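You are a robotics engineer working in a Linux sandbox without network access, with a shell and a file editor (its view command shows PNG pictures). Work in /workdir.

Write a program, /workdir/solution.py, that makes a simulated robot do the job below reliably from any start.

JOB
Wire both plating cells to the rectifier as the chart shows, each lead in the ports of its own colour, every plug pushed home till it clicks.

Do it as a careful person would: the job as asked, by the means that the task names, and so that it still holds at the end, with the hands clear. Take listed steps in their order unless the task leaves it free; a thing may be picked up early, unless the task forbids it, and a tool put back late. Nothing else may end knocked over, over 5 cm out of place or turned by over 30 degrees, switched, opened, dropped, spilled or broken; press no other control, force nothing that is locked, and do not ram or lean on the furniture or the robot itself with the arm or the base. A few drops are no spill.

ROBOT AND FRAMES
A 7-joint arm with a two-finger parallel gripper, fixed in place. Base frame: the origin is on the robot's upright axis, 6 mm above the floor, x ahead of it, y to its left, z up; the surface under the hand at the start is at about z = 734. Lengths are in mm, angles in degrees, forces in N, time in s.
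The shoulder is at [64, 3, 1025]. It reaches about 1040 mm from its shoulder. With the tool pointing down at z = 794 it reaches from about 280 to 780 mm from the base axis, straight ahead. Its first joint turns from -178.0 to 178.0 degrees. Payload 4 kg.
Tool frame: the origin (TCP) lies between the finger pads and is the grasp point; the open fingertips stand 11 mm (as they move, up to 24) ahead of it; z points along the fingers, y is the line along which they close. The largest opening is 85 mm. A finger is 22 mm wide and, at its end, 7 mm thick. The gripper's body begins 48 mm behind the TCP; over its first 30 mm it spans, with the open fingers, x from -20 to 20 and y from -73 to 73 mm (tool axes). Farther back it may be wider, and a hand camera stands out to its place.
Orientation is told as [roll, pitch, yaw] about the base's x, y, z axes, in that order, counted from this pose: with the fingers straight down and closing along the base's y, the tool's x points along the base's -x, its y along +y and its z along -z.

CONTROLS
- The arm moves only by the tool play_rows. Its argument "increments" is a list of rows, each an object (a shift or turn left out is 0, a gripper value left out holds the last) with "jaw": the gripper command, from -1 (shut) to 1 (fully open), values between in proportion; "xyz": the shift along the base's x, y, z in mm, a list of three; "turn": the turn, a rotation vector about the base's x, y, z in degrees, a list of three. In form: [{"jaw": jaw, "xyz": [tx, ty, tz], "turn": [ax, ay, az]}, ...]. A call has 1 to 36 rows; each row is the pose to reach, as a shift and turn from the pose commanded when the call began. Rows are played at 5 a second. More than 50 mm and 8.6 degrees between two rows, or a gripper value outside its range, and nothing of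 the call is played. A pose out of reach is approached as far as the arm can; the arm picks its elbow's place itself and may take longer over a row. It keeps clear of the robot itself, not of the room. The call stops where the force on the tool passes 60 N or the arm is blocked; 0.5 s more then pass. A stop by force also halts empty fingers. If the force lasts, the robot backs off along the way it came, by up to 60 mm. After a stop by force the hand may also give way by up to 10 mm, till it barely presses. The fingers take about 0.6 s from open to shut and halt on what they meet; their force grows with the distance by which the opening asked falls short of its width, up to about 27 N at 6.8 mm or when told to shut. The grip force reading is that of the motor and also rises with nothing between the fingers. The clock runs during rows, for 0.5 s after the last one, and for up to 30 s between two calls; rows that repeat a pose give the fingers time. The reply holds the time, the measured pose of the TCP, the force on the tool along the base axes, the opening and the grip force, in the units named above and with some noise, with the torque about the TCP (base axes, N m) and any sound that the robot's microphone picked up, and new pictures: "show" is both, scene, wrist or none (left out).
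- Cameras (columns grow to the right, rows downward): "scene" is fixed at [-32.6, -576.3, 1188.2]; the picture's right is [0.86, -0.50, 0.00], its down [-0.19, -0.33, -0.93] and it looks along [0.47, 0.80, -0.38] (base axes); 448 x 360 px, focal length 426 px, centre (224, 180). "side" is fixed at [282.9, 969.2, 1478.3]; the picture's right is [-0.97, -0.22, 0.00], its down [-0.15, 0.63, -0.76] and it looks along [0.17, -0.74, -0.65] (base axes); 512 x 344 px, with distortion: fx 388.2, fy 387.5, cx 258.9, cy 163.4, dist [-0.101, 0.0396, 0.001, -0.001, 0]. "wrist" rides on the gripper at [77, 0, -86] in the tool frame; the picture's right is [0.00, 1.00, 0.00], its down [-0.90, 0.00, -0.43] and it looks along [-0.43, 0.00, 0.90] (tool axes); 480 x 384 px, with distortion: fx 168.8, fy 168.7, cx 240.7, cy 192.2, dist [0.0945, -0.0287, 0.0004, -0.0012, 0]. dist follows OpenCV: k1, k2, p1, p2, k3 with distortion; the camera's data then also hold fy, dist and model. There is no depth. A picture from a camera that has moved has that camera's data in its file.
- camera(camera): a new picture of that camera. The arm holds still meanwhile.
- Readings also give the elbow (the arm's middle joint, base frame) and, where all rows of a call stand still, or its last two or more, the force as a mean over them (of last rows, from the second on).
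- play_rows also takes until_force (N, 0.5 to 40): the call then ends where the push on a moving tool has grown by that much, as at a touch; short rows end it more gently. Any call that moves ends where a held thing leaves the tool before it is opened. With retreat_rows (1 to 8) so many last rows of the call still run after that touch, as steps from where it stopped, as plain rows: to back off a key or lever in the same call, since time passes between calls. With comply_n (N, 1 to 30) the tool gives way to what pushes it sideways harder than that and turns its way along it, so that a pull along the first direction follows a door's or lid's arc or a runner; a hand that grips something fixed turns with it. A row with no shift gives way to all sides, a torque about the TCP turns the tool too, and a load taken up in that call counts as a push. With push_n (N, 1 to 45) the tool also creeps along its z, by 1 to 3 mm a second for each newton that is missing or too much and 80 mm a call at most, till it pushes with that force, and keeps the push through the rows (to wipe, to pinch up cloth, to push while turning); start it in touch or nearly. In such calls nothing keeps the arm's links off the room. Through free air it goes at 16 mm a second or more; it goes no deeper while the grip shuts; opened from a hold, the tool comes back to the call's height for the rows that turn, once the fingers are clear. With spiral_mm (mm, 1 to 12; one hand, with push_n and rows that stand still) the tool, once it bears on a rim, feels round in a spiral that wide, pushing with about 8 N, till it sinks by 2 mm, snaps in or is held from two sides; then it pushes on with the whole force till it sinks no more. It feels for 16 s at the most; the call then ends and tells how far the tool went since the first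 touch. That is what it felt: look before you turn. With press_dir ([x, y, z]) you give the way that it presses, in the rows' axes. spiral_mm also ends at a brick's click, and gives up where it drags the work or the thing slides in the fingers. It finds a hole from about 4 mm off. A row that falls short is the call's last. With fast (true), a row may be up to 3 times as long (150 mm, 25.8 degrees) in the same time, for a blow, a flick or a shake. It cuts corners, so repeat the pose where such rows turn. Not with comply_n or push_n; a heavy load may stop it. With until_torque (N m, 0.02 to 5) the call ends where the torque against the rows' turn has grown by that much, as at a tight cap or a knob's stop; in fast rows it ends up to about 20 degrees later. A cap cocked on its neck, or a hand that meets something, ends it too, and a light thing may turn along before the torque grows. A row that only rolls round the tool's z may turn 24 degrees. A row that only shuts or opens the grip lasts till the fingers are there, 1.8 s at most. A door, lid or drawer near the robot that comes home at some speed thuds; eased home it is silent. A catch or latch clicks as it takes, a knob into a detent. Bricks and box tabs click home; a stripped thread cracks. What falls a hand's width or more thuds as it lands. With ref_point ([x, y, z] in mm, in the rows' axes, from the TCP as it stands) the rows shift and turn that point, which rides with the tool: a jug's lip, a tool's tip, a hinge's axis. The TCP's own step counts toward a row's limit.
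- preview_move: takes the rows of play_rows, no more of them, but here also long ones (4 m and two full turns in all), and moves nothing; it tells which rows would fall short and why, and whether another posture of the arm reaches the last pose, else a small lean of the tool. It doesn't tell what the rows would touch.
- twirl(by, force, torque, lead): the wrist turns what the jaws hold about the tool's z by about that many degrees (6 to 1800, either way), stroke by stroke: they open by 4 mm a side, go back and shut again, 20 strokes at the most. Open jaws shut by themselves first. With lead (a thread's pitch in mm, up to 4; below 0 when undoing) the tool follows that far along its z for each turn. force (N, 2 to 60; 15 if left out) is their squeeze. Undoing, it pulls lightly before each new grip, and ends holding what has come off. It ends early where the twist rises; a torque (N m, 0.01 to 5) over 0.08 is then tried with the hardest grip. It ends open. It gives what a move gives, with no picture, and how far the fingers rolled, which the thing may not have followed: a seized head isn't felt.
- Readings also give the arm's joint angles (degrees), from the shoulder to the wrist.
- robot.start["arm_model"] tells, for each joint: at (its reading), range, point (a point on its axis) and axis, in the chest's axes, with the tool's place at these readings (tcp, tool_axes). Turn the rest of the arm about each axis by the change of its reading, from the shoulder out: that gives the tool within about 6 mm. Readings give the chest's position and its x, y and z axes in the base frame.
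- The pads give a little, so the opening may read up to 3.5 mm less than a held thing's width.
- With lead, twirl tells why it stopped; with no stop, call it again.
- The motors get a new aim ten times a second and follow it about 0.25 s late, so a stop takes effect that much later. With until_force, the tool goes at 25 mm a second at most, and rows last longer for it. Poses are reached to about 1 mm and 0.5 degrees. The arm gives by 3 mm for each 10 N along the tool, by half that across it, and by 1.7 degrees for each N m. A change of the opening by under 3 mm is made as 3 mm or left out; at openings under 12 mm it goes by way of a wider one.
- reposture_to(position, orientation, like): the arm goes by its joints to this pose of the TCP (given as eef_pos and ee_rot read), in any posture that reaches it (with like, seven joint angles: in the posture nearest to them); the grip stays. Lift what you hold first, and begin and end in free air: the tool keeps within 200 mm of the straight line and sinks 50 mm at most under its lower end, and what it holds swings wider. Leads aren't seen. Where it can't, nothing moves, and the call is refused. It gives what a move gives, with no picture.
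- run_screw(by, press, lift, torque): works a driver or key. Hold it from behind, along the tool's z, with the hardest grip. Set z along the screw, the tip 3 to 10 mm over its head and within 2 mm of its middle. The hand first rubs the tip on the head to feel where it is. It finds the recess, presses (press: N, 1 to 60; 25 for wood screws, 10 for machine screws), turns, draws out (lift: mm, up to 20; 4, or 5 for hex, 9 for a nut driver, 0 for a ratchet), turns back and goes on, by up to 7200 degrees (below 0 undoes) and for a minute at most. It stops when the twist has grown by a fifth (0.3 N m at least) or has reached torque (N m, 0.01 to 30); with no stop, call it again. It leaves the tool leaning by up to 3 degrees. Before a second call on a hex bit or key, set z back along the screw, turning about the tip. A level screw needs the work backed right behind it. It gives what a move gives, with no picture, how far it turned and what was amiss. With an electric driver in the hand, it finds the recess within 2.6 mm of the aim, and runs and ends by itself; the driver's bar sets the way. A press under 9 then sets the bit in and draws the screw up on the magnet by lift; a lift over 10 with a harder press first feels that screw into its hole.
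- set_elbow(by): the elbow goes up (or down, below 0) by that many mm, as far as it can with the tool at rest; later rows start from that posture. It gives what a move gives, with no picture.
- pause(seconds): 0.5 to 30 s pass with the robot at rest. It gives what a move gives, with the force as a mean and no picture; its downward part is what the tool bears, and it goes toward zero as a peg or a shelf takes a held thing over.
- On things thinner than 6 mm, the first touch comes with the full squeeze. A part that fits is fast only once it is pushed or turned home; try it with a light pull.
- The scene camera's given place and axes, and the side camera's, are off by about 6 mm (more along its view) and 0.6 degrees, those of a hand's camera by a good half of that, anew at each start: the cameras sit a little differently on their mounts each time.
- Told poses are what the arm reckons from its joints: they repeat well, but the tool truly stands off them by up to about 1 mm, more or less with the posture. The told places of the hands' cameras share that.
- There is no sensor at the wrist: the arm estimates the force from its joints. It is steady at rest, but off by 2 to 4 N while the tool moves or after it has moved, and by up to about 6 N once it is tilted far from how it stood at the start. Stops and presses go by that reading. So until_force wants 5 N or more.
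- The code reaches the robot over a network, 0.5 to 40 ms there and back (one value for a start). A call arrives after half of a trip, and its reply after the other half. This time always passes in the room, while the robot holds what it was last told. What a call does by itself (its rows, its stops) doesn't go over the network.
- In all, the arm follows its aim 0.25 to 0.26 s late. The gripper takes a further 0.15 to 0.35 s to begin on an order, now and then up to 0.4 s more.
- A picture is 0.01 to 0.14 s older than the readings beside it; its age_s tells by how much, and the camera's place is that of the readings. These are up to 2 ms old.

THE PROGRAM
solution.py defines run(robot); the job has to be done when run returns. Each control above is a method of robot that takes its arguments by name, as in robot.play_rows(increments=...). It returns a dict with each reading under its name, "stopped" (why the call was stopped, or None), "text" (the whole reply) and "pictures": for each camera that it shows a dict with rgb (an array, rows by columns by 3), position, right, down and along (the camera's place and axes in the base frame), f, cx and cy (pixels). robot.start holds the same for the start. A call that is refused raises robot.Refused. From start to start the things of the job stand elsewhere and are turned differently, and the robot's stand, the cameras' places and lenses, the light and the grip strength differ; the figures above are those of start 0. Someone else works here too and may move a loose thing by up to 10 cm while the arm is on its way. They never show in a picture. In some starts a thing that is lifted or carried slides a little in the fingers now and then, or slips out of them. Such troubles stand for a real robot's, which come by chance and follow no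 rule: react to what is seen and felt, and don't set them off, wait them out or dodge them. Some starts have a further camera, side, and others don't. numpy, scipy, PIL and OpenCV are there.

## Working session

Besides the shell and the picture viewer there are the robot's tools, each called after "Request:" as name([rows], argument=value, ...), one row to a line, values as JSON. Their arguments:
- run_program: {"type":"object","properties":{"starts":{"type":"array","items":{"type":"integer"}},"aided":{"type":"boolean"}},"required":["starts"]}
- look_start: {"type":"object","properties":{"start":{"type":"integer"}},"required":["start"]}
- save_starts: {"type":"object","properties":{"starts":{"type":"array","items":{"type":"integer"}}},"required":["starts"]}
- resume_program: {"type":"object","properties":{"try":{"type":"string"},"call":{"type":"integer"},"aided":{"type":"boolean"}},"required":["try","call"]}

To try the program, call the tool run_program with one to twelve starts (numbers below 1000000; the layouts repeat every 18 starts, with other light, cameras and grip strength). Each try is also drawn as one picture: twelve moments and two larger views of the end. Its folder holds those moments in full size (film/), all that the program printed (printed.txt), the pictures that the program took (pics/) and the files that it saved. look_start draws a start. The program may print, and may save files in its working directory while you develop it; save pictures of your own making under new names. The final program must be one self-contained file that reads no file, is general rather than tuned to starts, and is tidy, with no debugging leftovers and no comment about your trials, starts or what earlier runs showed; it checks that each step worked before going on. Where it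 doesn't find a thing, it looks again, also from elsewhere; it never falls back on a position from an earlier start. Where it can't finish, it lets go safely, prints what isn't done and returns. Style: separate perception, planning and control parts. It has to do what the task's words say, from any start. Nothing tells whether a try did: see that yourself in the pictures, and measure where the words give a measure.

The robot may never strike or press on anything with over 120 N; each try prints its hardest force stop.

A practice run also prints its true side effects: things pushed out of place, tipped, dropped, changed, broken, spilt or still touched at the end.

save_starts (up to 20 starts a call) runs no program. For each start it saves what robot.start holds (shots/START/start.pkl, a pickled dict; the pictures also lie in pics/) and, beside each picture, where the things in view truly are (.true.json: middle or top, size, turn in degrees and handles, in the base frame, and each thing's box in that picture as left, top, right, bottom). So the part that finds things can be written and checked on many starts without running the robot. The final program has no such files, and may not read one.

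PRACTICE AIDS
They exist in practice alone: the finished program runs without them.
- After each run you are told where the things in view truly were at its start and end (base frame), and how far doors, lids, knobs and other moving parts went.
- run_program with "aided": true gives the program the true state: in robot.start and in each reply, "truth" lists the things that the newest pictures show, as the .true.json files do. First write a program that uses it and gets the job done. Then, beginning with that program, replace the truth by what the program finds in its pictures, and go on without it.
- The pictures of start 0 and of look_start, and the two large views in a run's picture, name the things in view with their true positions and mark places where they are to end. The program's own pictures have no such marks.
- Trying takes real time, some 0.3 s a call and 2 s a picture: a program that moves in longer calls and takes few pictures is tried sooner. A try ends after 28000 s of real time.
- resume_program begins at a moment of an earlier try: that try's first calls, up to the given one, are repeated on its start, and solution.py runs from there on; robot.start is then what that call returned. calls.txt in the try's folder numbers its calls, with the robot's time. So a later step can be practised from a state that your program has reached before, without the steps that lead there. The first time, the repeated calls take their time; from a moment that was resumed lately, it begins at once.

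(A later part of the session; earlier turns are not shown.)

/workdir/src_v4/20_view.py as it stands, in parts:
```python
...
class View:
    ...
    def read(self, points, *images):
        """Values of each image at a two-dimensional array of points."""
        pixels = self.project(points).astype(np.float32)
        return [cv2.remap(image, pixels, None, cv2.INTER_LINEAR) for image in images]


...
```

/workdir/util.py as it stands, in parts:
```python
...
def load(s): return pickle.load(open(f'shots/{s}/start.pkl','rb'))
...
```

Request:
run_program(starts=[92,95,98,99,100,104,126,174,193,160,179,141])

```text
start 92: the program ran to its end; ended at 1798 s after 809 calls; force stops 0; side effects: none; picture: runs/030_start92/film.png
truly, at the start (base frame, mm): black lead middle [350.0, 510.0, 752.0]; black plug middle [467.0, 544.0, 756.0], turned -93.0 degrees; black plug middle [463.0, 464.0, 756.0], turned -93.0 degrees; yellow lead middle [378.0, 301.0, 752.0]; yellow plug middle [450.0, 399.0, 756.0], turned -56.0 degrees; yellow plug middle [495.0, 333.0, 756.0], turned -56.0 degrees; red lead middle [589.0, 172.0, 752.0]; red plug middle [579.0, 207.0, 756.0], turned -56.0 degrees; red plug middle [623.0, 141.0, 756.0], turned -56.0 degrees; yellow lead middle [425.0, 116.0, 752.0]; yellow plug middle [540.0, 158.0, 756.0], turned -89.0 degrees; yellow plug middle [541.0, 78.0, 756.0], turned -89.0 degrees; black lead middle [435.0, -42.0, 752.0]; black plug middle [543.0, 16.0, 756.0], turned -81.0 degrees; black plug middle [555.0, -63.0, 756.0], turned -81.0 degrees; red lead middle [445.0, -204.0, 752.0]
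truly, at the end (base frame, mm): black lead middle [515.0, 357.0, 774.0]; black plug middle [560.0, 491.0, 789.0], turned -86.0 degrees; black plug middle [657.0, 264.0, 789.0], turned -86.0 degrees; yellow lead middle [507.0, 347.0, 768.0]; yellow plug middle [563.0, 447.0, 789.0], turned -86.0 degrees; yellow plug middle [654.0, 303.0, 789.0], turned -86.0 degrees; red lead middle [589.0, 322.0, 775.0]; red plug middle [566.0, 403.0, 789.0], turned -86.0 degrees; red plug middle [660.0, 224.0, 789.0], turned -86.0 degrees; yellow lead middle [536.0, 49.0, 782.0]; yellow plug middle [670.0, 84.0, 789.0], turned -86.0 degrees; yellow plug middle [598.0, -28.0, 788.0], turned -86.0 degrees; black lead middle [542.0, 10.0, 771.0]; black plug middle [667.0, 124.0, 789.0], turned -85.0 degrees; black plug middle [605.0, -115.0, 789.0], turned -86.0 degrees; red lead middle [536.0, 53.0, 791.0]
Trying again: the fingers came down on something.
Trying again: the black plug is no longer where it was seen.
Both cells are wired, and every plug clicked home.

start 95: the program ran to its end; ended at 1246 s after 619 calls; force stops 0; side effects: none; picture: runs/030_start95/film.png
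truly, at the start (base frame, mm): black lead middle [67.0, 562.0, 735.0]; black plug middle [86.0, 682.0, 739.0], turned -28.0 degrees; black plug middle [157.0, 644.0, 739.0], turned -28.0 degrees; yellow lead middle [206.0, 471.0, 736.0]; yellow plug middle [272.0, 572.0, 739.0], turned -52.0 degrees; yellow plug middle [322.0, 509.0, 739.0], turned -52.0 degrees; red lead middle [237.0, 441.0, 735.0]; red plug middle [306.0, 542.0, 739.0], turned -53.0 degrees; red plug middle [353.0, 477.0, 739.0], turned -53.0 degrees; yellow lead middle [320.0, 382.0, 737.0]; yellow plug middle [408.0, 470.0, 739.0], turned -71.0 degrees; yellow plug middle [434.0, 395.0, 739.0], turned -71.0 degrees; black lead middle [307.0, 256.0, 735.0]; black plug middle [363.0, 364.0, 739.0], turned -47.0 degrees; black plug middle [418.0, 306.0, 739.0], turned -47.0 degrees; red lead middle [429.0, 180.0, 735.0]
truly, at the end (base frame, mm): black lead middle [250.0, 587.0, 756.0]; black plug middle [207.0, 722.0, 772.0], turned -50.0 degrees; black plug middle [419.0, 595.0, 772.0], turned -50.0 degrees; yellow lead middle [247.0, 575.0, 755.0]; yellow plug middle [235.0, 688.0, 772.0], turned -50.0 degrees; yellow plug middle [393.0, 625.0, 772.0], turned -50.0 degrees; red lead middle [287.0, 533.0, 751.0]; red plug middle [264.0, 655.0, 772.0], turned -50.0 degrees; red plug middle [444.0, 564.0, 772.0], turned -50.0 degrees; yellow lead middle [449.0, 331.0, 752.0]; yellow plug middle [535.0, 457.0, 772.0], turned -50.0 degrees; yellow plug middle [542.0, 324.0, 772.0], turned -50.0 degrees; black lead middle [473.0, 321.0, 760.0]; black plug middle [509.0, 487.0, 772.0], turned -50.0 degrees; black plug middle [599.0, 257.0, 772.0], turned -50.0 degrees; red lead middle [447.0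, 355.0, 752.0]
Both cells are wired, and every plug clicked home.

start 98: the program ran to its end; ended at 1148 s after 592 calls; force stops 0; side effects: none; picture: runs/030_start98/film.png
truly, at the start (base frame, mm): black lead middle [395.0, 387.0, 750.0]; black plug middle [516.0, 403.0, 753.0], turned -102.0 degrees; black plug middle [499.0, 324.0, 753.0], turned -102.0 degrees; yellow lead middle [295.0, 292.0, 749.0]; yellow plug middle [417.0, 298.0, 753.0], turned -106.0 degrees; yellow plug middle [395.0, 221.0, 753.0], turned -106.0 degrees; red lead middle [448.0, 137.0, 753.0]; red plug middle [570.0, 145.0, 753.0], turned -108.0 degrees; red plug middle [545.0, 69.0, 753.0], turned -108.0 degrees; yellow lead middle [341.0, 139.0, 749.0]; yellow plug middle [458.0, 174.0, 753.0], turned -93.0 degrees; yellow plug middle [454.0, 94.0, 753.0], turned -93.0 degrees; black lead middle [381.0, -40.0, 750.0]; black plug middle [499.0, -6.0, 753.0], turned -94.0 degrees; black plug middle [493.0, -86.0, 753.0], turned -94.0 degrees; red lead middle [288.0, -58.0, 749.0]
truly, at the end (base frame, mm): black lead middle [494.0, 309.0, 766.0]; black plug middle [552.0, 437.0, 786.0], turned -92.0 degrees; black plug middle [622.0, 200.0, 786.0], turned -93.0 degrees; yellow lead middle [482.0, 302.0, 767.0]; yellow plug middle [550.0, 393.0, 786.0], turned -92.0 degrees; yellow plug middle [624.0, 240.0, 786.0], turned -93.0 degrees; red lead middle [484.0, 239.0, 766.0]; red plug middle [548.0, 349.0, 786.0], turned -92.0 degrees; red plug middle [620.0, 160.0, 787.0], turned -93.0 degrees; yellow lead middle [468.0, -4.0, 767.0]; yellow plug middle [615.0, 20.0, 787.0], turned -93.0 degrees; yellow plug middle [530.0, -82.0, 786.0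], turned -93.0 degrees; black lead middle [479.0, -38.0, 767.0]; black plug middle [616.0, 60.0, 786.0], turned -92.0 degrees; black plug middle [526.0, -170.0, 787.0], turned -93.0 degrees; red lead middle [480.0, 4.0, 767.0]
Both cells are wired, and every plug clicked home.

start 99: the program ran to its end; ended at 1091 s after 572 calls; force stops 0; side effects: none; picture: runs/030_start99/film.png
truly, at the start (base frame, mm): black lead middle [75.0, 577.0, 733.0]; black plug middle [179.0, 641.0, 737.0], turned -78.0 degrees; black plug middle [196.0, 563.0, 737.0], turned -78.0 degrees; yellow lead middle [262.0, 407.0, 733.0]; yellow plug middle [348.0, 493.0, 737.0], turned -65.0 degrees; yellow plug middle [383.0, 420.0, 737.0], turned -65.0 degrees; red lead middle [382.0, 300.0, 733.0]; red plug middle [446.0, 403.0, 737.0], turned -51.0 degrees; red plug middle [497.0, 341.0, 737.0], turned -51.0 degrees; yellow lead middle [275.0, 193.0, 733.0]; yellow plug middle [342.0, 296.0, 737.0], turned -51.0 degrees; yellow plug middle [389.0, 232.0, 737.0], turned -47.0 degrees; black lead middle [352.0, 146.0, 734.0]; black plug middle [448.0, 219.0, 737.0], turned -74.0 degrees; black plug middle [476.0, 144.0, 737.0], turned -72.0 degrees; red lead middle [496.0, -43.0, 733.0]
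truly, at the end (base frame, mm): black lead middle [291.0, 487.0, 755.0]; black plug middle [271.0, 626.0, 770.0], turned -59.0 degrees; black plug middle [460.0, 467.0, 770.0], turned -59.0 degrees; yellow lead middle [288.0, 474.0, 749.0]; yellow plug middle [293.0, 589.0, 770.0], turned -59.0 degrees; yellow plug middle [439.0, 502.0, 770.0], turned -59.0 degrees; red lead middle [328.0, 419.0, 750.0]; red plug middle [316.0, 551.0, 770.0], turned -58.0 degrees; red plug middle [480.0, 433.0, 770.0], turned -59.0 degrees; yellow lead middle [450.0, 198.0, 748.0]; yellow plug middle [553.0, 313.0, 770.0], turned -59.0 degrees; yellow plug middle [539.0, 181.0, 770.0], turned -59.0 degrees; black lead middle [475.0, 193.0, 749.0]; black plug middle [532.0, 347.0, 770.0], turned -59.0 degrees; black plug middle [584.0, 106.0, 770.0], turned -59.0 degrees; red lead middle [449.0, 225.0, 753.0]
Trying again: the fingers came down on something.
Both cells are wired, and every plug clicked home.

start 100: the program ran to its end; ended at 1208 s after 595 calls; force stops 0; side effects: none; picture: runs/030_start100/film.png
truly, at the start (base frame, mm): black lead middle [122.0, 603.0, 739.0]; black plug middle [149.0, 720.0, 743.0], turned -31.0 degrees; black plug middle [217.0, 682.0, 743.0], turned -37.0 degrees; yellow lead middle [154.0, 551.0, 742.0]; yellow plug middle [247.0, 621.0, 743.0], turned -75.0 degrees; yellow plug middle [279.0, 557.0, 743.0], turned -71.0 degrees; red lead middle [223.0, 495.0, 739.0]; red plug middle [339.0, 534.0, 743.0], turned -91.0 degrees; red plug middle [338.0, 454.0, 743.0], turned -90.0 degrees; yellow lead middle [358.0, 404.0, 739.0]; yellow plug middle [474.0, 444.0, 743.0], turned -91.0 degrees; yellow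 plug middle [472.0, 364.0, 743.0], turned -91.0 degrees; black lead middle [397.0, 171.0, 740.0]; black plug middle [457.0, 282.0, 743.0], turned -43.0 degrees; black plug middle [506.0, 217.0, 743.0], turned -47.0 degrees; red lead middle [475.0, 134.0, 739.0]
truly, at the end (base frame, mm): black lead middle [301.0, 568.0, 760.0]; black plug middle [267.0, 706.0, 776.0], turned -54.0 degrees; black plug middle [470.0, 565.0, 776.0], turned -54.0 degrees; yellow lead middle [297.0, 556.0, 758.0]; yellow plug middle [293.0, 670.0, 775.0], turned -53.0 degrees; yellow plug middle [446.0, 597.0, 776.0], turned -54.0 degrees; red lead middle [336.0, 510.0, 755.0]; red plug middle [319.0, 635.0, 775.0], turned -53.0 degrees; red plug middle [493.0, 532.0, 775.0], turned -54.0 degrees; yellow lead middle [477.0, 309.0, 756.0]; yellow plug middle [576.0, 419.0, 776.0], turned -54.0 degrees; yellow plug middle [575.0, 287.0, 776.0], turned -54.0 degrees; black lead middle [507.0, 290.0, 756.0]; black plug middle [553.0, 452.0, 776.0], turned -53.0 degrees; black plug middle [627.0, 216.0, 776.0], turned -54.0 degrees; red lead middle [482.0, 323.0, 756.0]
Both cells are wired, and every plug clicked home.

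start 104: the program ran to its end; ended at 1080 s after 548 calls; force stops 0; side effects: none; picture: runs/030_start104/film.png
truly, at the start (base frame, mm): black lead middle [368.0, 403.0, 739.0]; black plug middle [466.0, 474.0, 743.0], turned -73.0 degrees; black plug middle [490.0, 398.0, 743.0], turned -73.0 degrees; yellow lead middle [366.0, 303.0, 739.0]; yellow plug middle [478.0, 353.0, 743.0], turned -85.0 degrees; yellow plug middle [484.0, 273.0, 743.0], turned -85.0 degrees; red lead middle [453.0, 136.0, 742.0]; red plug middle [543.0, 145.0, 743.0], turned -76.0 degrees; red plug middle [562.0, 67.0, 743.0], turned -76.0 degrees; yellow lead middle [317.0, 56.0, 739.0]; yellow plug middle [423.0, 117.0, 743.0], turned -79.0 degrees; yellow plug middle [438.0, 38.0, 743.0], turned -79.0 degrees; black lead middle [360.0, -36.0, 739.0]; black plug middle [476.0, 3.0, 743.0], turned -91.0 degrees; black plug middle [475.0, -77.0, 743.0], turned -91.0 degrees; red lead middle [370.0, -265.0, 739.0]
truly, at the end (base frame, mm): black lead middle [479.0, 302.0, 762.0]; black plug middle [529.0, 435.0, 776.0], turned -88.0 degrees; black plug middle [618.0, 204.0, 776.0], turned -88.0 degrees; yellow lead middle [471.0, 293.0, 756.0]; yellow plug middle [530.0, 391.0, 776.0], turned -88.0 degrees; yellow plug middle [616.0, 244.0, 776.0], turned -88.0 degrees; red lead middle [479.0, 254.0, 759.0]; red plug middle [532.0, 347.0, 776.0], turned -87.0 degrees; red plug middle [620.0, 164.0, 776.0], turned -88.0 degrees; yellow lead middle [481.0, -9.0, 757.0]; yellow plug middle [625.0, 24.0, 776.0], turned -88.0 degrees; yellow plug middle [549.0, -85.0, 776.0], turned -88.0 degrees; black lead middle [495.0, -45.0, 756.0]; black plug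 middle [623.0, 64.0, 776.0], turned -88.0 degrees; black plug middle [553.0, -173.0, 776.0], turned -88.0 degrees; red lead middle [493.0, -3.0, 756.0]
Both cells are wired, and every plug clicked home.

start 126: the program ran to its end; ended at 1167 s after 577 calls; force stops 0; side effects: none; picture: runs/030_start126/film.png
truly, at the start (base frame, mm): black lead middle [263.0, 468.0, 745.0]; black plug middle [370.0, 526.0, 750.0], turned -80.0 degrees; black plug middle [383.0, 448.0, 750.0], turned -80.0 degrees; yellow lead middle [379.0, 481.0, 753.0]; yellow plug middle [492.0, 520.0, 750.0], turned -90.0 degrees; yellow plug middle [492.0, 440.0, 750.0], turned -90.0 degrees; red lead middle [449.0, 294.0, 746.0]; red plug middle [539.0, 377.0, 750.0], turned -67.0 degrees; red plug middle [570.0, 303.0, 750.0], turned -67.0 degrees; yellow lead middle [352.0, 288.0, 747.0]; yellow plug middle [474.0, 294.0, 750.0], turned -106.0 degrees; yellow plug middle [451.0, 217.0, 750.0], turned -106.0 degrees; black lead middle [442.0, 99.0, 746.0]; black plug middle [527.0, 187.0, 750.0], turned -63.0 degrees; black plug middle [563.0, 116.0, 750.0], turned -63.0 degrees; red lead middle [352.0, -153.0, 746.0]
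truly, at the end (base frame, mm): black lead middle [494.0, 413.0, 771.0]; black plug middle [548.0, 543.0, 783.0], turned -90.0 degrees; black plug middle [629.0, 309.0, 783.0], turned -90.0 degrees; yellow lead middle [485.0, 407.0, 764.0]; yellow plug middle [548.0, 499.0, 783.0], turned -90.0 degrees; yellow plug middle [629.0, 349.0, 783.0], turned -90.0 degrees; red lead middle [488.0, 345.0, 763.0]; red plug middle [549.0, 455.0, 783.0], turned -90.0 degrees; red plug middle [629.0, 269.0, 783.0], turned -90.0 degrees; yellow lead middle [483.0, 99.0, 764.0]; yellow plug middle [629.0, 129.0, 783.0], turned -90.0 degrees; yellow plug middle [550.0, 23.0, 783.0], turned -90.0 degrees; black lead middle [498.0, 64.0, 762.0]; black plug middle [629.0, 169.0, 783.0], turned -90.0 degrees; black plug middle [550.0, -65.0, 783.0], turned -90.0 degrees; red lead middle [496.0, 107.0, 763.0]
Both cells are wired, and every plug clicked home.

start 174: the program ran to its end; ended at 1215 s after 598 calls; force stops 0; side effects: none; picture: runs/030_start174/film.png
truly, at the start (base frame, mm): black lead middle [418.0, 555.0, 748.0]; black plug middle [528.0, 606.0, 752.0], turned -84.0 degrees; black plug middle [537.0, 527.0, 752.0], turned -84.0 degrees; yellow lead middle [248.0, 188.0, 748.0]; yellow plug middle [335.0, 273.0, 752.0], turned -65.0 degrees; yellow plug middle [370.0, 201.0, 752.0], turned -65.0 degrees; red lead middle [390.0, 230.0, 750.0]; red plug middle [498.0, 291.0, 752.0], turned -83.0 degrees; red plug middle [509.0, 212.0, 752.0], turned -83.0 degrees; yellow lead middle [443.0, 106.0, 748.0]; yellow plug middle [564.0, 119.0, 752.0], turned -103.0 degrees; yellow plug middle [546.0, 41.0, 752.0], turned -103.0 degrees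; black lead middle [395.0, -63.0, 748.0]; black plug middle [509.0, -20.0, 752.0], turned -89.0 degrees; black plug middle [511.0, -100.0, 752.0], turned -89.0 degrees; red lead middle [378.0, -247.0, 748.0]
truly, at the end (base frame, mm): black lead middle [455.0, 308.0, 780.0]; black plug middle [593.0, 217.0, 784.0], turned -83.0 degrees; black plug middle [487.0, 440.0, 785.0], turned -83.0 degrees; yellow lead middle [440.0, 298.0, 765.0]; yellow plug middle [492.0, 396.0, 785.0], turned -83.0 degrees; yellow plug middle [589.0, 257.0, 785.0], turned -83.0 degrees; red lead middle [450.0, 234.0, 765.0]; red plug middle [497.0, 353.0, 785.0], turned -83.0 degrees; red plug middle [598.0, 177.0, 785.0], turned -84.0 degrees; yellow lead middle [474.0, -6.0, 764.0]; yellow plug middle [614.0, 38.0, 785.0], turned -83.0 degrees; yellow plug middle [547.0, -76.0, 785.0], turned -84.0 degrees; black lead middle [489.0, -40.0, 766.0]; black plug middle [609.0, 77.0, 785.0], turned -82.0 degrees; black plug middle [557.0, -163.0, 785.0], turned -84.0 degrees; red lead middle [483.0, -2.0, 770.0]
Both cells are wired, and every plug clicked home.

start 193: the program ran to its end; ended at 1430 s after 677 calls; force stops 0; side effects: none; picture: runs/030_start193/film.png
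truly, at the start (base frame, mm): black lead middle [471.0, 513.0, 738.0]; black plug middle [563.0, 593.0, 741.0], turned -68.0 degrees; black plug middle [592.0, 519.0, 741.0], turned -68.0 degrees; yellow lead middle [361.0, 354.0, 738.0]; yellow plug middle [479.0, 384.0, 741.0], turned -95.0 degrees; yellow plug middle [472.0, 305.0, 741.0], turned -95.0 degrees; red lead middle [351.0, 216.0, 738.0]; red plug middle [467.0, 253.0, 741.0], turned -91.0 degrees; red plug middle [466.0, 173.0, 741.0], turned -91.0 degrees; yellow lead middle [432.0, 114.0, 737.0]; yellow plug middle [540.0, 175.0, 741.0], turned -82.0 degrees; yellow plug middle [551.0, 96.0, 741.0], turned -82.0 degrees; black lead middle [433.0, 19.0, 738.0]; black plug middle [550.0, 52.0, 741.0], turned -93.0 degrees; black plug middle [545.0, -28.0, 741.0], turned -93.0 degrees; red lead middle [438.0, -139.0, 738.0]
truly, at the end (base frame, mm): black lead middle [493.0, 308.0, 761.0]; black plug middle [532.0, 444.0, 774.0], turned -83.0 degrees; black plug middle [639.0, 221.0, 774.0], turned -84.0 degrees; yellow lead middle [484.0, 300.0, 754.0]; yellow plug middle [537.0, 400.0, 774.0], turned -83.0 degrees; yellow plug middle [634.0, 260.0, 774.0], turned -83.0 degrees; red lead middle [495.0, 240.0, 754.0]; red plug middle [542.0, 356.0, 774.0], turned -83.0 degrees; red plug middle [644.0, 181.0, 774.0], turned -83.0 degrees; yellow lead middle [519.0, -9.0, 755.0]; yellow plug middle [660.0, 42.0, 774.0], turned -83.0 degrees; yellow plug middle [593.0, -73.0, 774.0], turned -83.0 degrees; black lead middle [537.0, -32.0, 756.0]; black plug middle [656.0, 81.0, 774.0], turned -83.0 degrees; black plug middle [604.0, -160.0, 774.0], turned -83.0 degrees; red lead middle [530.0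, -1.0, 754.0]
Trying again: the lead could not be moved: stopped in row 14: the held thing left the tool.
Both cells are wired, and every plug clicked home.

start 160: the program ran to its end; ended at 1216 s after 603 calls; force stops 0; side effects: none; picture: runs/030_start160/film.png
truly, at the start (base frame, mm): black lead middle [201.0, 605.0, 747.0]; black plug middle [242.0, 720.0, 751.0], turned -39.0 degrees; black plug middle [304.0, 670.0, 751.0], turned -39.0 degrees; yellow lead middle [377.0, 416.0, 747.0]; yellow plug middle [449.0, 515.0, 751.0], turned -54.0 degrees; yellow plug middle [494.0, 448.0, 751.0], turned -56.0 degrees; red lead middle [276.0, 383.0, 748.0]; red plug middle [363.0, 469.0, 751.0], turned -64.0 degrees; red plug middle [397.0, 397.0, 751.0], turned -65.0 degrees; yellow lead middle [397.0, 281.0, 749.0]; yellow plug middle [481.0, 378.0, 751.0], turned -57.0 degrees; yellow plug middle [510.0, 303.0, 751.0], turned -57.0 degrees; black lead middle [410.0, 186.0, 748.0]; black plug middle [502.0, 246.0, 751.0], turned -83.0 degrees; black plug middle [540.0, 177.0, 751.0], turned -76.0 degrees; red lead middle [571.0, -61.0, 747.0]
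truly, at the end (base frame, mm): black lead middle [353.0, 493.0, 768.0]; black plug middle [328.0, 632.0, 784.0], turned -57.0 degrees; black plug middle [521.0, 478.0, 784.0], turned -58.0 degrees; yellow lead middle [348.0, 480.0, 767.0]; yellow plug middle [351.0, 595.0, 784.0], turned -57.0 degrees; yellow plug middle [499.0, 511.0, 784.0], turned -58.0 degrees; red lead middle [383.0, 433.0, 763.0]; red plug middle [375.0, 558.0, 784.0], turned -57.0 degrees; red plug middle [542.0, 444.0, 784.0], turned -58.0 degrees; yellow lead middle [524.0, 218.0, 765.0]; yellow plug middle [617.0, 326.0, 784.0], turned -57.0 degrees; yellow plug middle [607.0, 193.0, 784.0], turned -58.0 degrees; black lead middle [550.0, 193.0, 763.0]; black plug middle [596.0, 359.0, 784.0], turned -57.0 degrees; black plug middle [654.0, 119.0, 784.0], turned -58.0 degrees; red lead middle [515.0, 235.0, 771.0]
Both cells are wired, and every plug clicked home.

start 179: the program ran to its end; ended at 1360 s after 683 calls; force stops 0; side effects: none; picture: runs/030_start179/film.png
truly, at the start (base frame, mm): black lead middle [286.0, 429.0, 738.0]; black plug middle [407.0, 443.0, 742.0], turned -103.0 degrees; black plug middle [390.0, 365.0, 742.0], turned -103.0 degrees; yellow lead middle [323.0, 245.0, 738.0]; yellow plug middle [422.0, 316.0, 742.0], turned -73.0 degrees; yellow plug middle [445.0, 239.0, 742.0], turned -73.0 degrees; red lead middle [453.0, 172.0, 739.0]; red plug middle [552.0, 244.0, 742.0], turned -73.0 degrees; red plug middle [575.0, 167.0, 742.0], turned -73.0 degrees; yellow lead middle [386.0, 110.0, 738.0]; yellow plug middle [492.0, 170.0, 742.0], turned -80.0 degrees; yellow plug middle [506.0, 91.0, 742.0], turned -80.0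 degrees; black lead middle [405.0, -39.0, 738.0]; black plug middle [504.0, 31.0, 742.0], turned -74.0 degrees; black plug middle [526.0, -45.0, 742.0], turned -74.0 degrees; red lead middle [454.0, -223.0, 738.0]
truly, at the end (base frame, mm): black lead middle [484.0, 357.0, 756.0]; black plug middle [517.0, 485.0, 774.0], turned -82.0 degrees; black plug middle [628.0, 264.0, 774.0], turned -82.0 degrees; yellow lead middle [473.0, 338.0, 753.0]; yellow plug middle [523.0, 441.0, 774.0], turned -82.0 degrees; yellow plug middle [622.0, 304.0, 774.0], turned -82.0 degrees; red lead middle [484.0, 276.0, 755.0]; red plug middle [529.0, 398.0, 775.0], turned -82.0 degrees; red plug middle [632.0, 225.0, 774.0], turned -83.0 degrees; yellow lead middle [513.0, 38.0, 755.0]; yellow plug middle [652.0, 86.0, 775.0], turned -82.0 degrees; yellow plug middle [588.0, -30.0, 774.0], turned -82.0 degrees; black lead middle [530.0, 4.0, 755.0]; black plug middle [647.0, 125.0, 775.0], turned -82.0 degrees; black plug middle [600.0, -117.0, 775.0], turned -82.0 degrees; red lead middle [523.0, 46.0, 755.0]
Trying again: the plug did not click in the red port of the nickel cell.
Trying again: the lead could not be moved: stopped in row 24: the force on the tool changed by as much as was asked.
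Both cells are wired, and every plug clicked home.

start 141: the program ran to its end; ended at 1294 s after 630 calls; force stops 0; side effects: none; picture: runs/030_start141/film.png
truly, at the start (base frame, mm): black lead middle [406.0, 323.0, 743.0]; black plug middle [510.0, 387.0, 747.0], turned -78.0 degrees; black plug middle [527.0, 309.0, 747.0], turned -78.0 degrees; yellow lead middle [368.0, 266.0, 745.0]; yellow plug middle [489.0, 252.0, 747.0], turned -115.0 degrees; yellow plug middle [454.0, 181.0, 747.0], turned -116.0 degrees; red lead middle [371.0, 112.0, 743.0]; red plug middle [492.0, 129.0, 747.0], turned -101.0 degrees; red plug middle [477.0, 51.0, 747.0], turned -101.0 degrees; yellow lead middle [337.0, -33.0, 743.0]; yellow plug middle [451.0, 10.0, 747.0], turned -89.0 degrees; yellow plug middle [453.0, -70.0, 747.0], turned -89.0 degrees; black lead middle [299.0, -156.0, 743.0]; black plug middle [412.0, -111.0, 747.0], turned -87.0 degrees; black plug middle [416.0, -191.0, 747.0], turned -87.0 degrees; red lead middle [345.0, -269.0, 743.0]
truly, at the end (base frame, mm): black lead middle [527.0, 201.0, 764.0]; black plug middle [598.0, 325.0, 780.0], turned -98.0 degrees; black plug middle [645.0, 82.0, 780.0], turned -98.0 degrees; yellow lead middle [515.0, 196.0, 763.0]; yellow plug middle [592.0, 281.0, 780.0], turned -98.0 degrees; yellow plug middle [651.0, 122.0, 780.0], turned -98.0 degrees; red lead middle [511.0, 138.0, 759.0]; red plug middle [586.0, 237.0, 780.0], turned -98.0 degrees; red plug middle [640.0, 42.0, 780.0], turned -98.0 degrees; yellow lead middle [475.0, -103.0, 759.0]; yellow plug middle [621.0, -96.0, 780.0], turned -98.0 degrees; yellow plug middle [527.0, -190.0, 780.0], turned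 -98.0 degrees; black lead middle [479.0, -140.0, 766.0]; black plug middle [626.0, -57.0, 780.0], turned -98.0 degrees; black plug middle [515.0, -277.0, 780.0], turned -98.0 degrees; red lead middle [484.0, -99.0, 765.0]
Both cells are wired, and every plug clicked home.
```

```bash
cd /workdir && ls runs/030_start92 runs/030_start92/film && ls runs/030_start92/pics | head -30 && ls runs/030_start92/pics | tail -20
```

```text
runs/030_start92:
calls.txt
film
film.png
pics
printed.txt
solution.py

runs/030_start92/film:
00_0s.png
01_47s.png
02_109s.png
03_156s.png
04_265s.png
05_385s.png
06_592s.png
07_824s.png
08_1137s.png
09_1339s.png
10_1575s.png
11_1798s.png
000_scene.json
000_scene.png
000_side.json
000_side.png
000_wrist.json
000_wrist.png
004_wrist.json
004_wrist.png
007_wrist.json
007_wrist.png
009_wrist.json
009_wrist.png
011_wrist.json
011_wrist.png
014_wrist.json
014_wrist.png
016_wrist.json
016_wrist.png
019_wrist.json
019_wrist.png
021_wrist.json
021_wrist.png
023_wrist.json
023_wrist.png
026_wrist.json
026_wrist.png
028_wrist.json
028_wrist.png
030_wrist.json
030_wrist.png
825_wrist.json
825_wrist.png
827_wrist.json
827_wrist.png
850_wrist.json
850_wrist.png
852_wrist.json
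852_wrist.png
854_wrist.json
854_wrist.png
856_wrist.json
856_wrist.png
858_wrist.json
858_wrist.png
860_wrist.json
860_wrist.png
862_wrist.json
862_wrist.png
864_wrist.json
864_wrist.png
```

View /workdir/runs/030_start179/film.png

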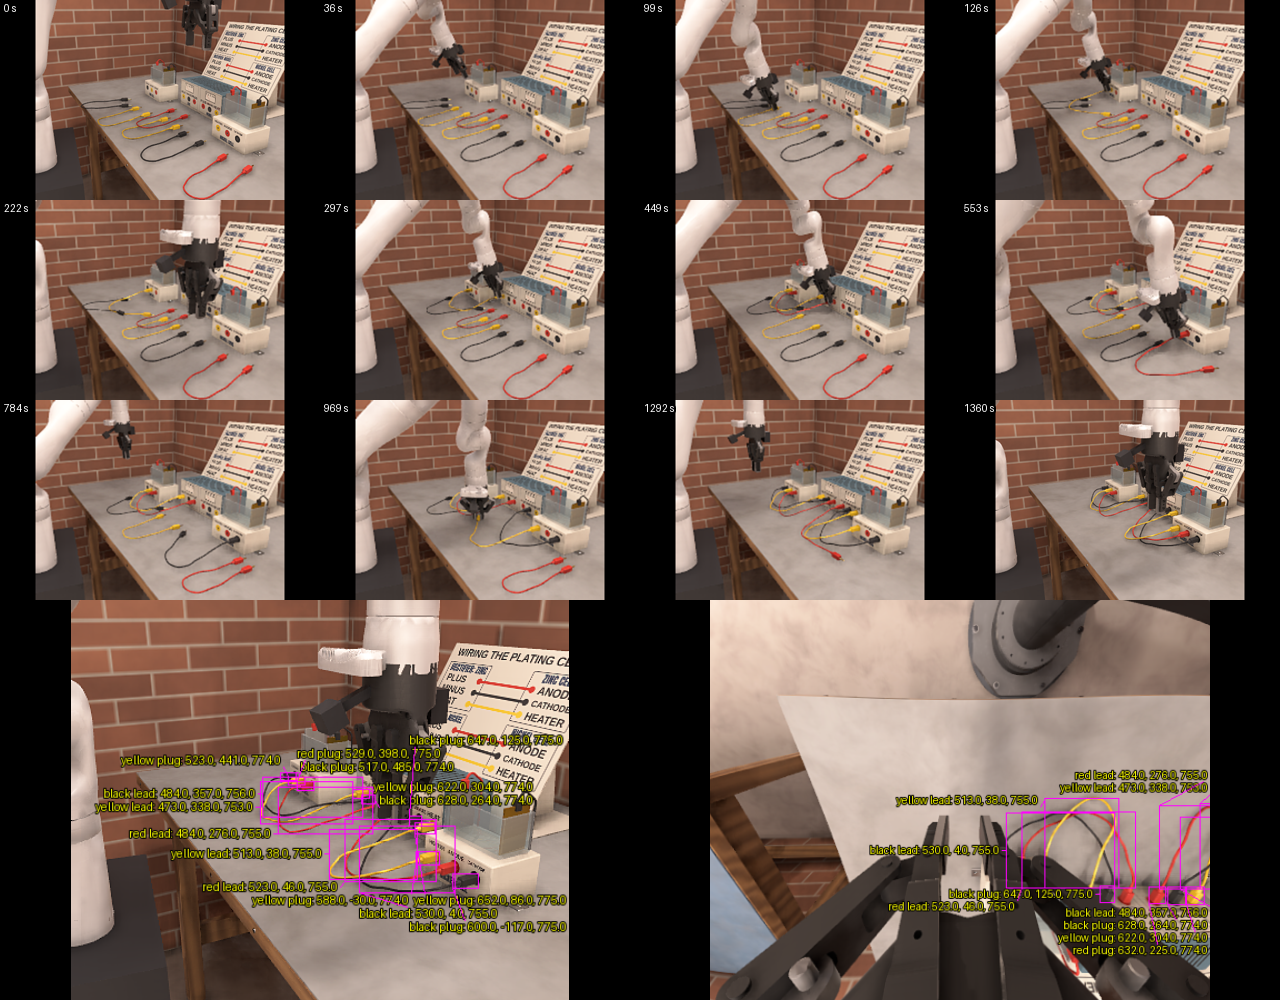

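```bash
cd /workdir && cat runs/030_start92/pics/864_wrist.json | head -c 900; echo; cat > chk030.py <<'EOF'
import glob, json, numpy as np, cv2
# true end places of the right-hand yellow (rectifier, cell) and black (rectifier, cell) plugs
T={92:([670,84,789],[598,-28,788],[667,124,789],[605,-115,789]),
95:([535,457,772],[542,324,772],[509,487,772],[599,257,772]),
98:([615,20,787],[530,-82,786],[616,60,786],[526,-170,787]),
99:([553,313,770],[539,181,770],[532,347,770],[584,106,770]),
100:([576,419,776],[575,287,776],[553,452,776],[627,216,776]),
104:([625,24,776],[549,-85,776],[623,64,776],[553,-173,776]),
126:([629,129,783],[550,23,783],[629,169,783],[550,-65,783]),
174:([614,38,785],[547,-76,785],[609,77,785],[557,-163,785]),
193:([660,42,774],[593,-73,774],[656,81,774],[604,-160,774]),
160:([617,326,784],[607,193,784],[596,359,784],[654,119,784]),
179:([652,86,775],[588,-30,774],[647,125,775],[600,-117,775]),
141:([621,-96,780],[527,-190,780],[626,-57,780],[515,-277,780])}
tiles=[]
for s,(yr,yc,br,bc) in T.items():
    yr,yc,br,bc=map(lambda v:np.array(v,float),(yr,yc,br,bc))
    left=(yc-bc); left[2]=0; left/=np.linalg.norm(left); fwd=np.cross(left,[0,0,1.])
    mid=(yr+yc)/2
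    files=sorted(glob.glob(f'runs/030_start{s}/pics/*_wrist.json'),key=lambda f:int(f.split('/')[-1].split('_')[0]))[-8:]
    f=min(files,key=lambda f:np.linalg.norm((np.array(json.load(open(f))['position'])-(mid-150*fwd))[:2]))
    c=json.load(open(f)); im=cv2.imread(f[:-4]+'png')
    u,v=np.meshgrid(np.arange(-200,200,.95),np.arange(-110,190,.95))
    P=mid-u[...,None]*left-v[...,None]*fwd
    R=np.array([c['right'],c['down'],c['along']])
    K=np.array([[c['f'],0,c['cx']],[0,c.get('fy',c['f']),c['cy']],[0,0,1]])
    px,_=cv2.projectPoints(((P-c['position'])@R.T).reshape(-1,3),np.zeros(3),np.zeros(3),K,np.array(c.get('dist',[0]*5),float))
    t=cv2.remap(im,px.reshape(*u.shape,2).astype(np.float32),None,cv2.INTER_CUBIC)
    cv2.putText(t,str(s),(5,305),0,0.7,(255,255,255),2); tiles.append(t)
cv2.imwrite('chk030.png',np.vstack([np.hstack(tiles[i:i+3]) for i in range(0,12,3)]))
EOF
python chk030.py && cmp solution.py runs/030_start92/solution.py && echo same
```

```text
{"position": [333.3, -212.8, 1040.0], "right": [-0.074, 0.9972, 0.002], "down": [0.8991, 0.0658, 0.4328], "along": [0.4315, 0.0338, -0.9014], "f": 168.8, "cx": 240.7, "cy": 192.2, "fy": 168.7, "dist": [0.0945, -0.0287, 0.0004, -0.0012, 0], "model": "radial", "age_s": 0.112}
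same
```

View /workdir/chk030.png

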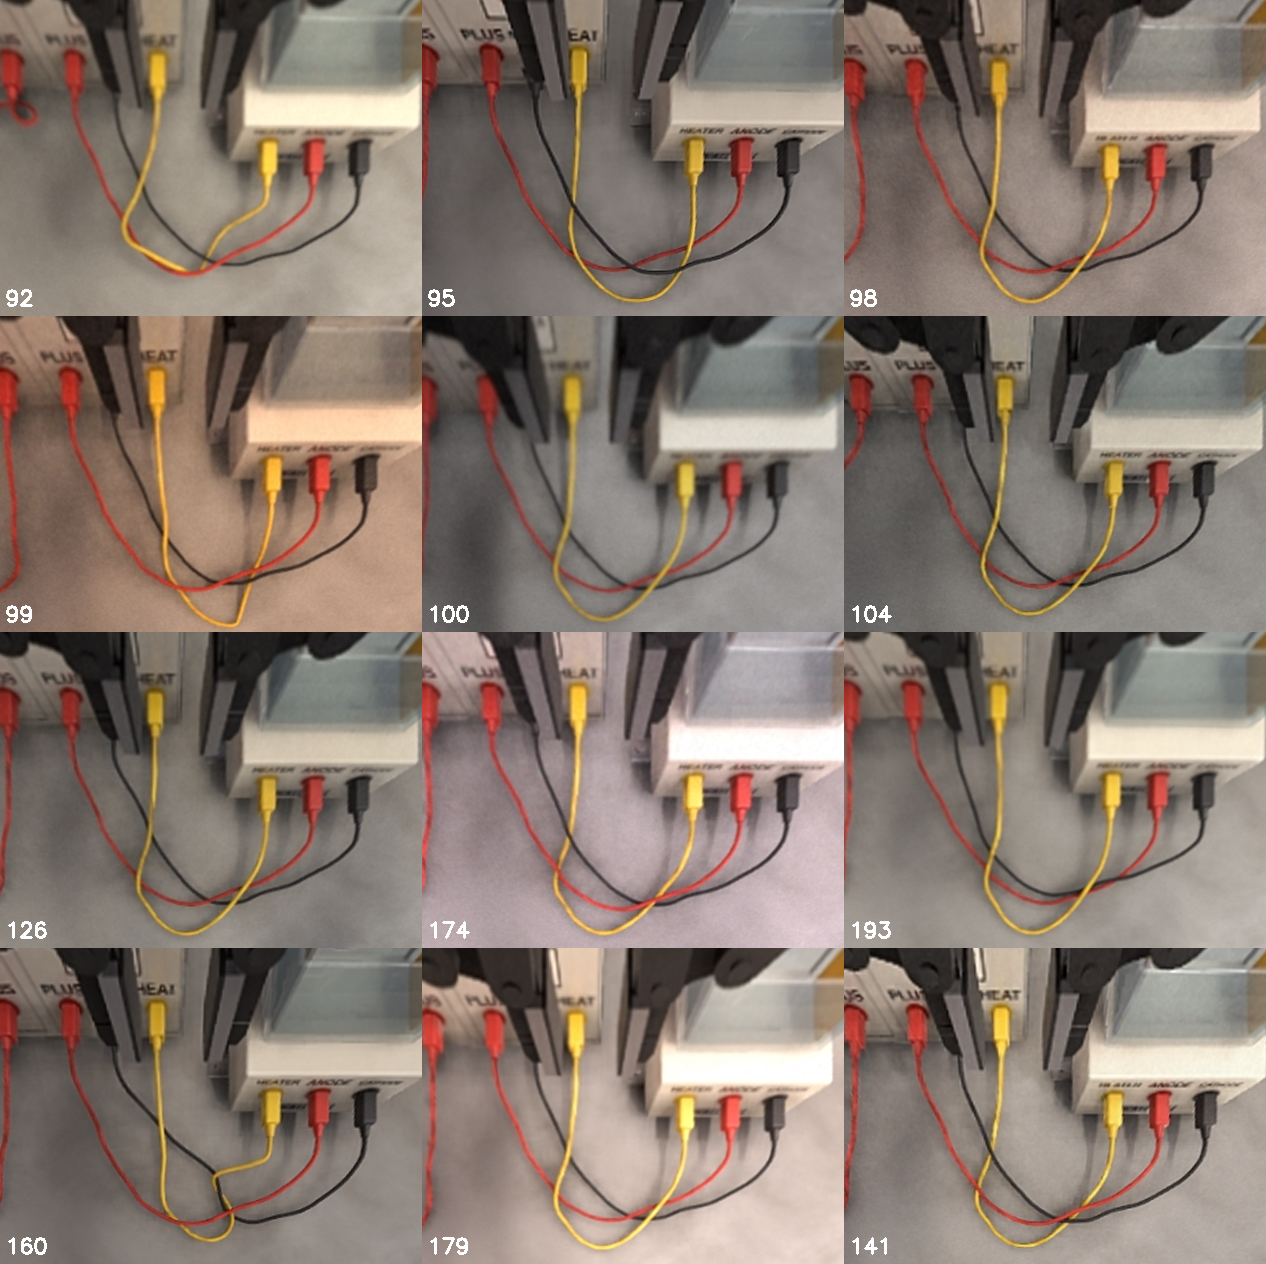

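```bash
cd /workdir && cat > chk030b.py <<'EOF'
import glob, json, numpy as np, cv2
exec(open('chk030.py').read().split('tiles=[]')[0])
tiles=[]
for s,(yr,yc,br,bc) in T.items():
    yr,yc,br,bc=map(lambda v:np.array(v,float),(yr,yc,br,bc))
    left=(yc-bc); left[2]=0; left/=np.linalg.norm(left); fwd=np.cross(left,[0,0,1.])
    c=json.load(open(f'runs/030_start{s}/pics/000_scene.json')); im=cv2.imread(f'runs/030_start{s}/pics/000_scene.png')
    p=np.array([c['right'],c['down'],c['along']])@(yr+110*left+230*fwd+[0,0,170]-c['position'])
    x,y=c['f']*p[0]/p[2]+c['cx'],c['f']*p[1]/p[2]+c['cy']
    t=cv2.resize(cv2.getRectSubPix(im,(200,160),(float(x),float(y))),(420,336),interpolation=cv2.INTER_CUBIC)
    cv2.putText(t,str(s),(5,325),0,0.7,(255,255,255),2); tiles.append(t)
cv2.imwrite('chk030b.png',np.vstack([np.hstack(tiles[i:i+3]) for i in range(0,12,3)]))
EOF
python chk030b.py; grep -h -i -E "thud|crack" runs/030_start*/calls.txt | head -5; sed -n 1,3p runs/030_start193/calls.txt | cut -c1-250
```

```text
1 14.6 s reposture_to
2 15.8 s play_rows
3 15.9 s camera
```

View /workdir/chk030b.png

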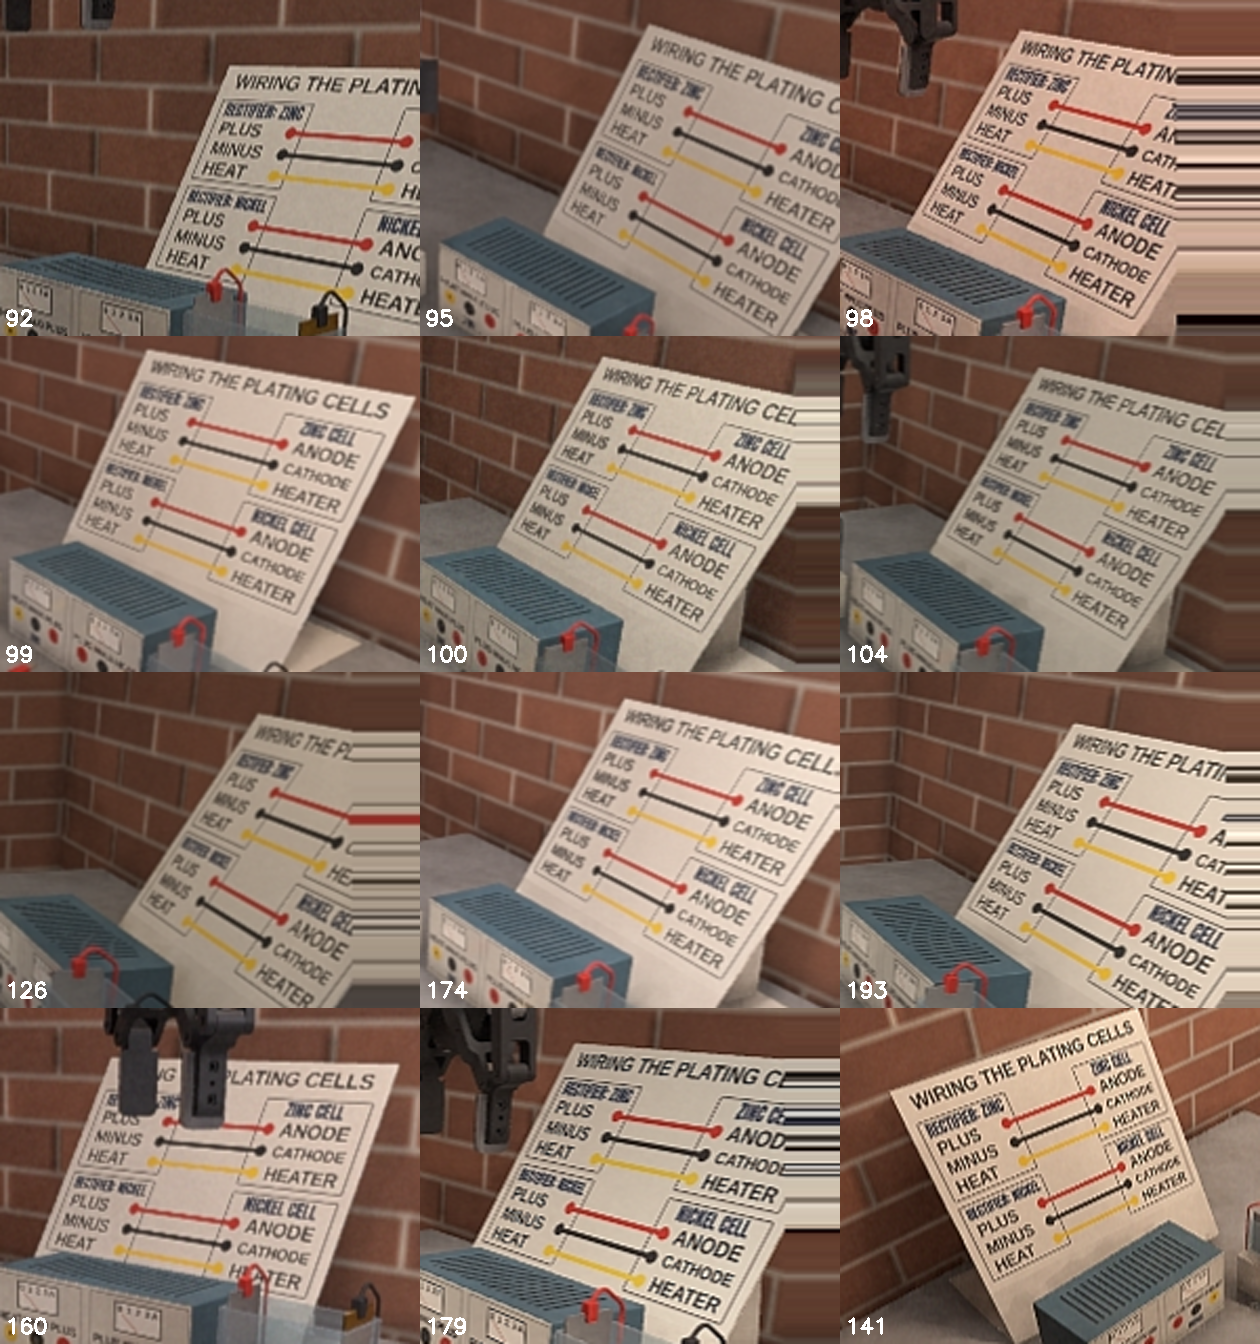

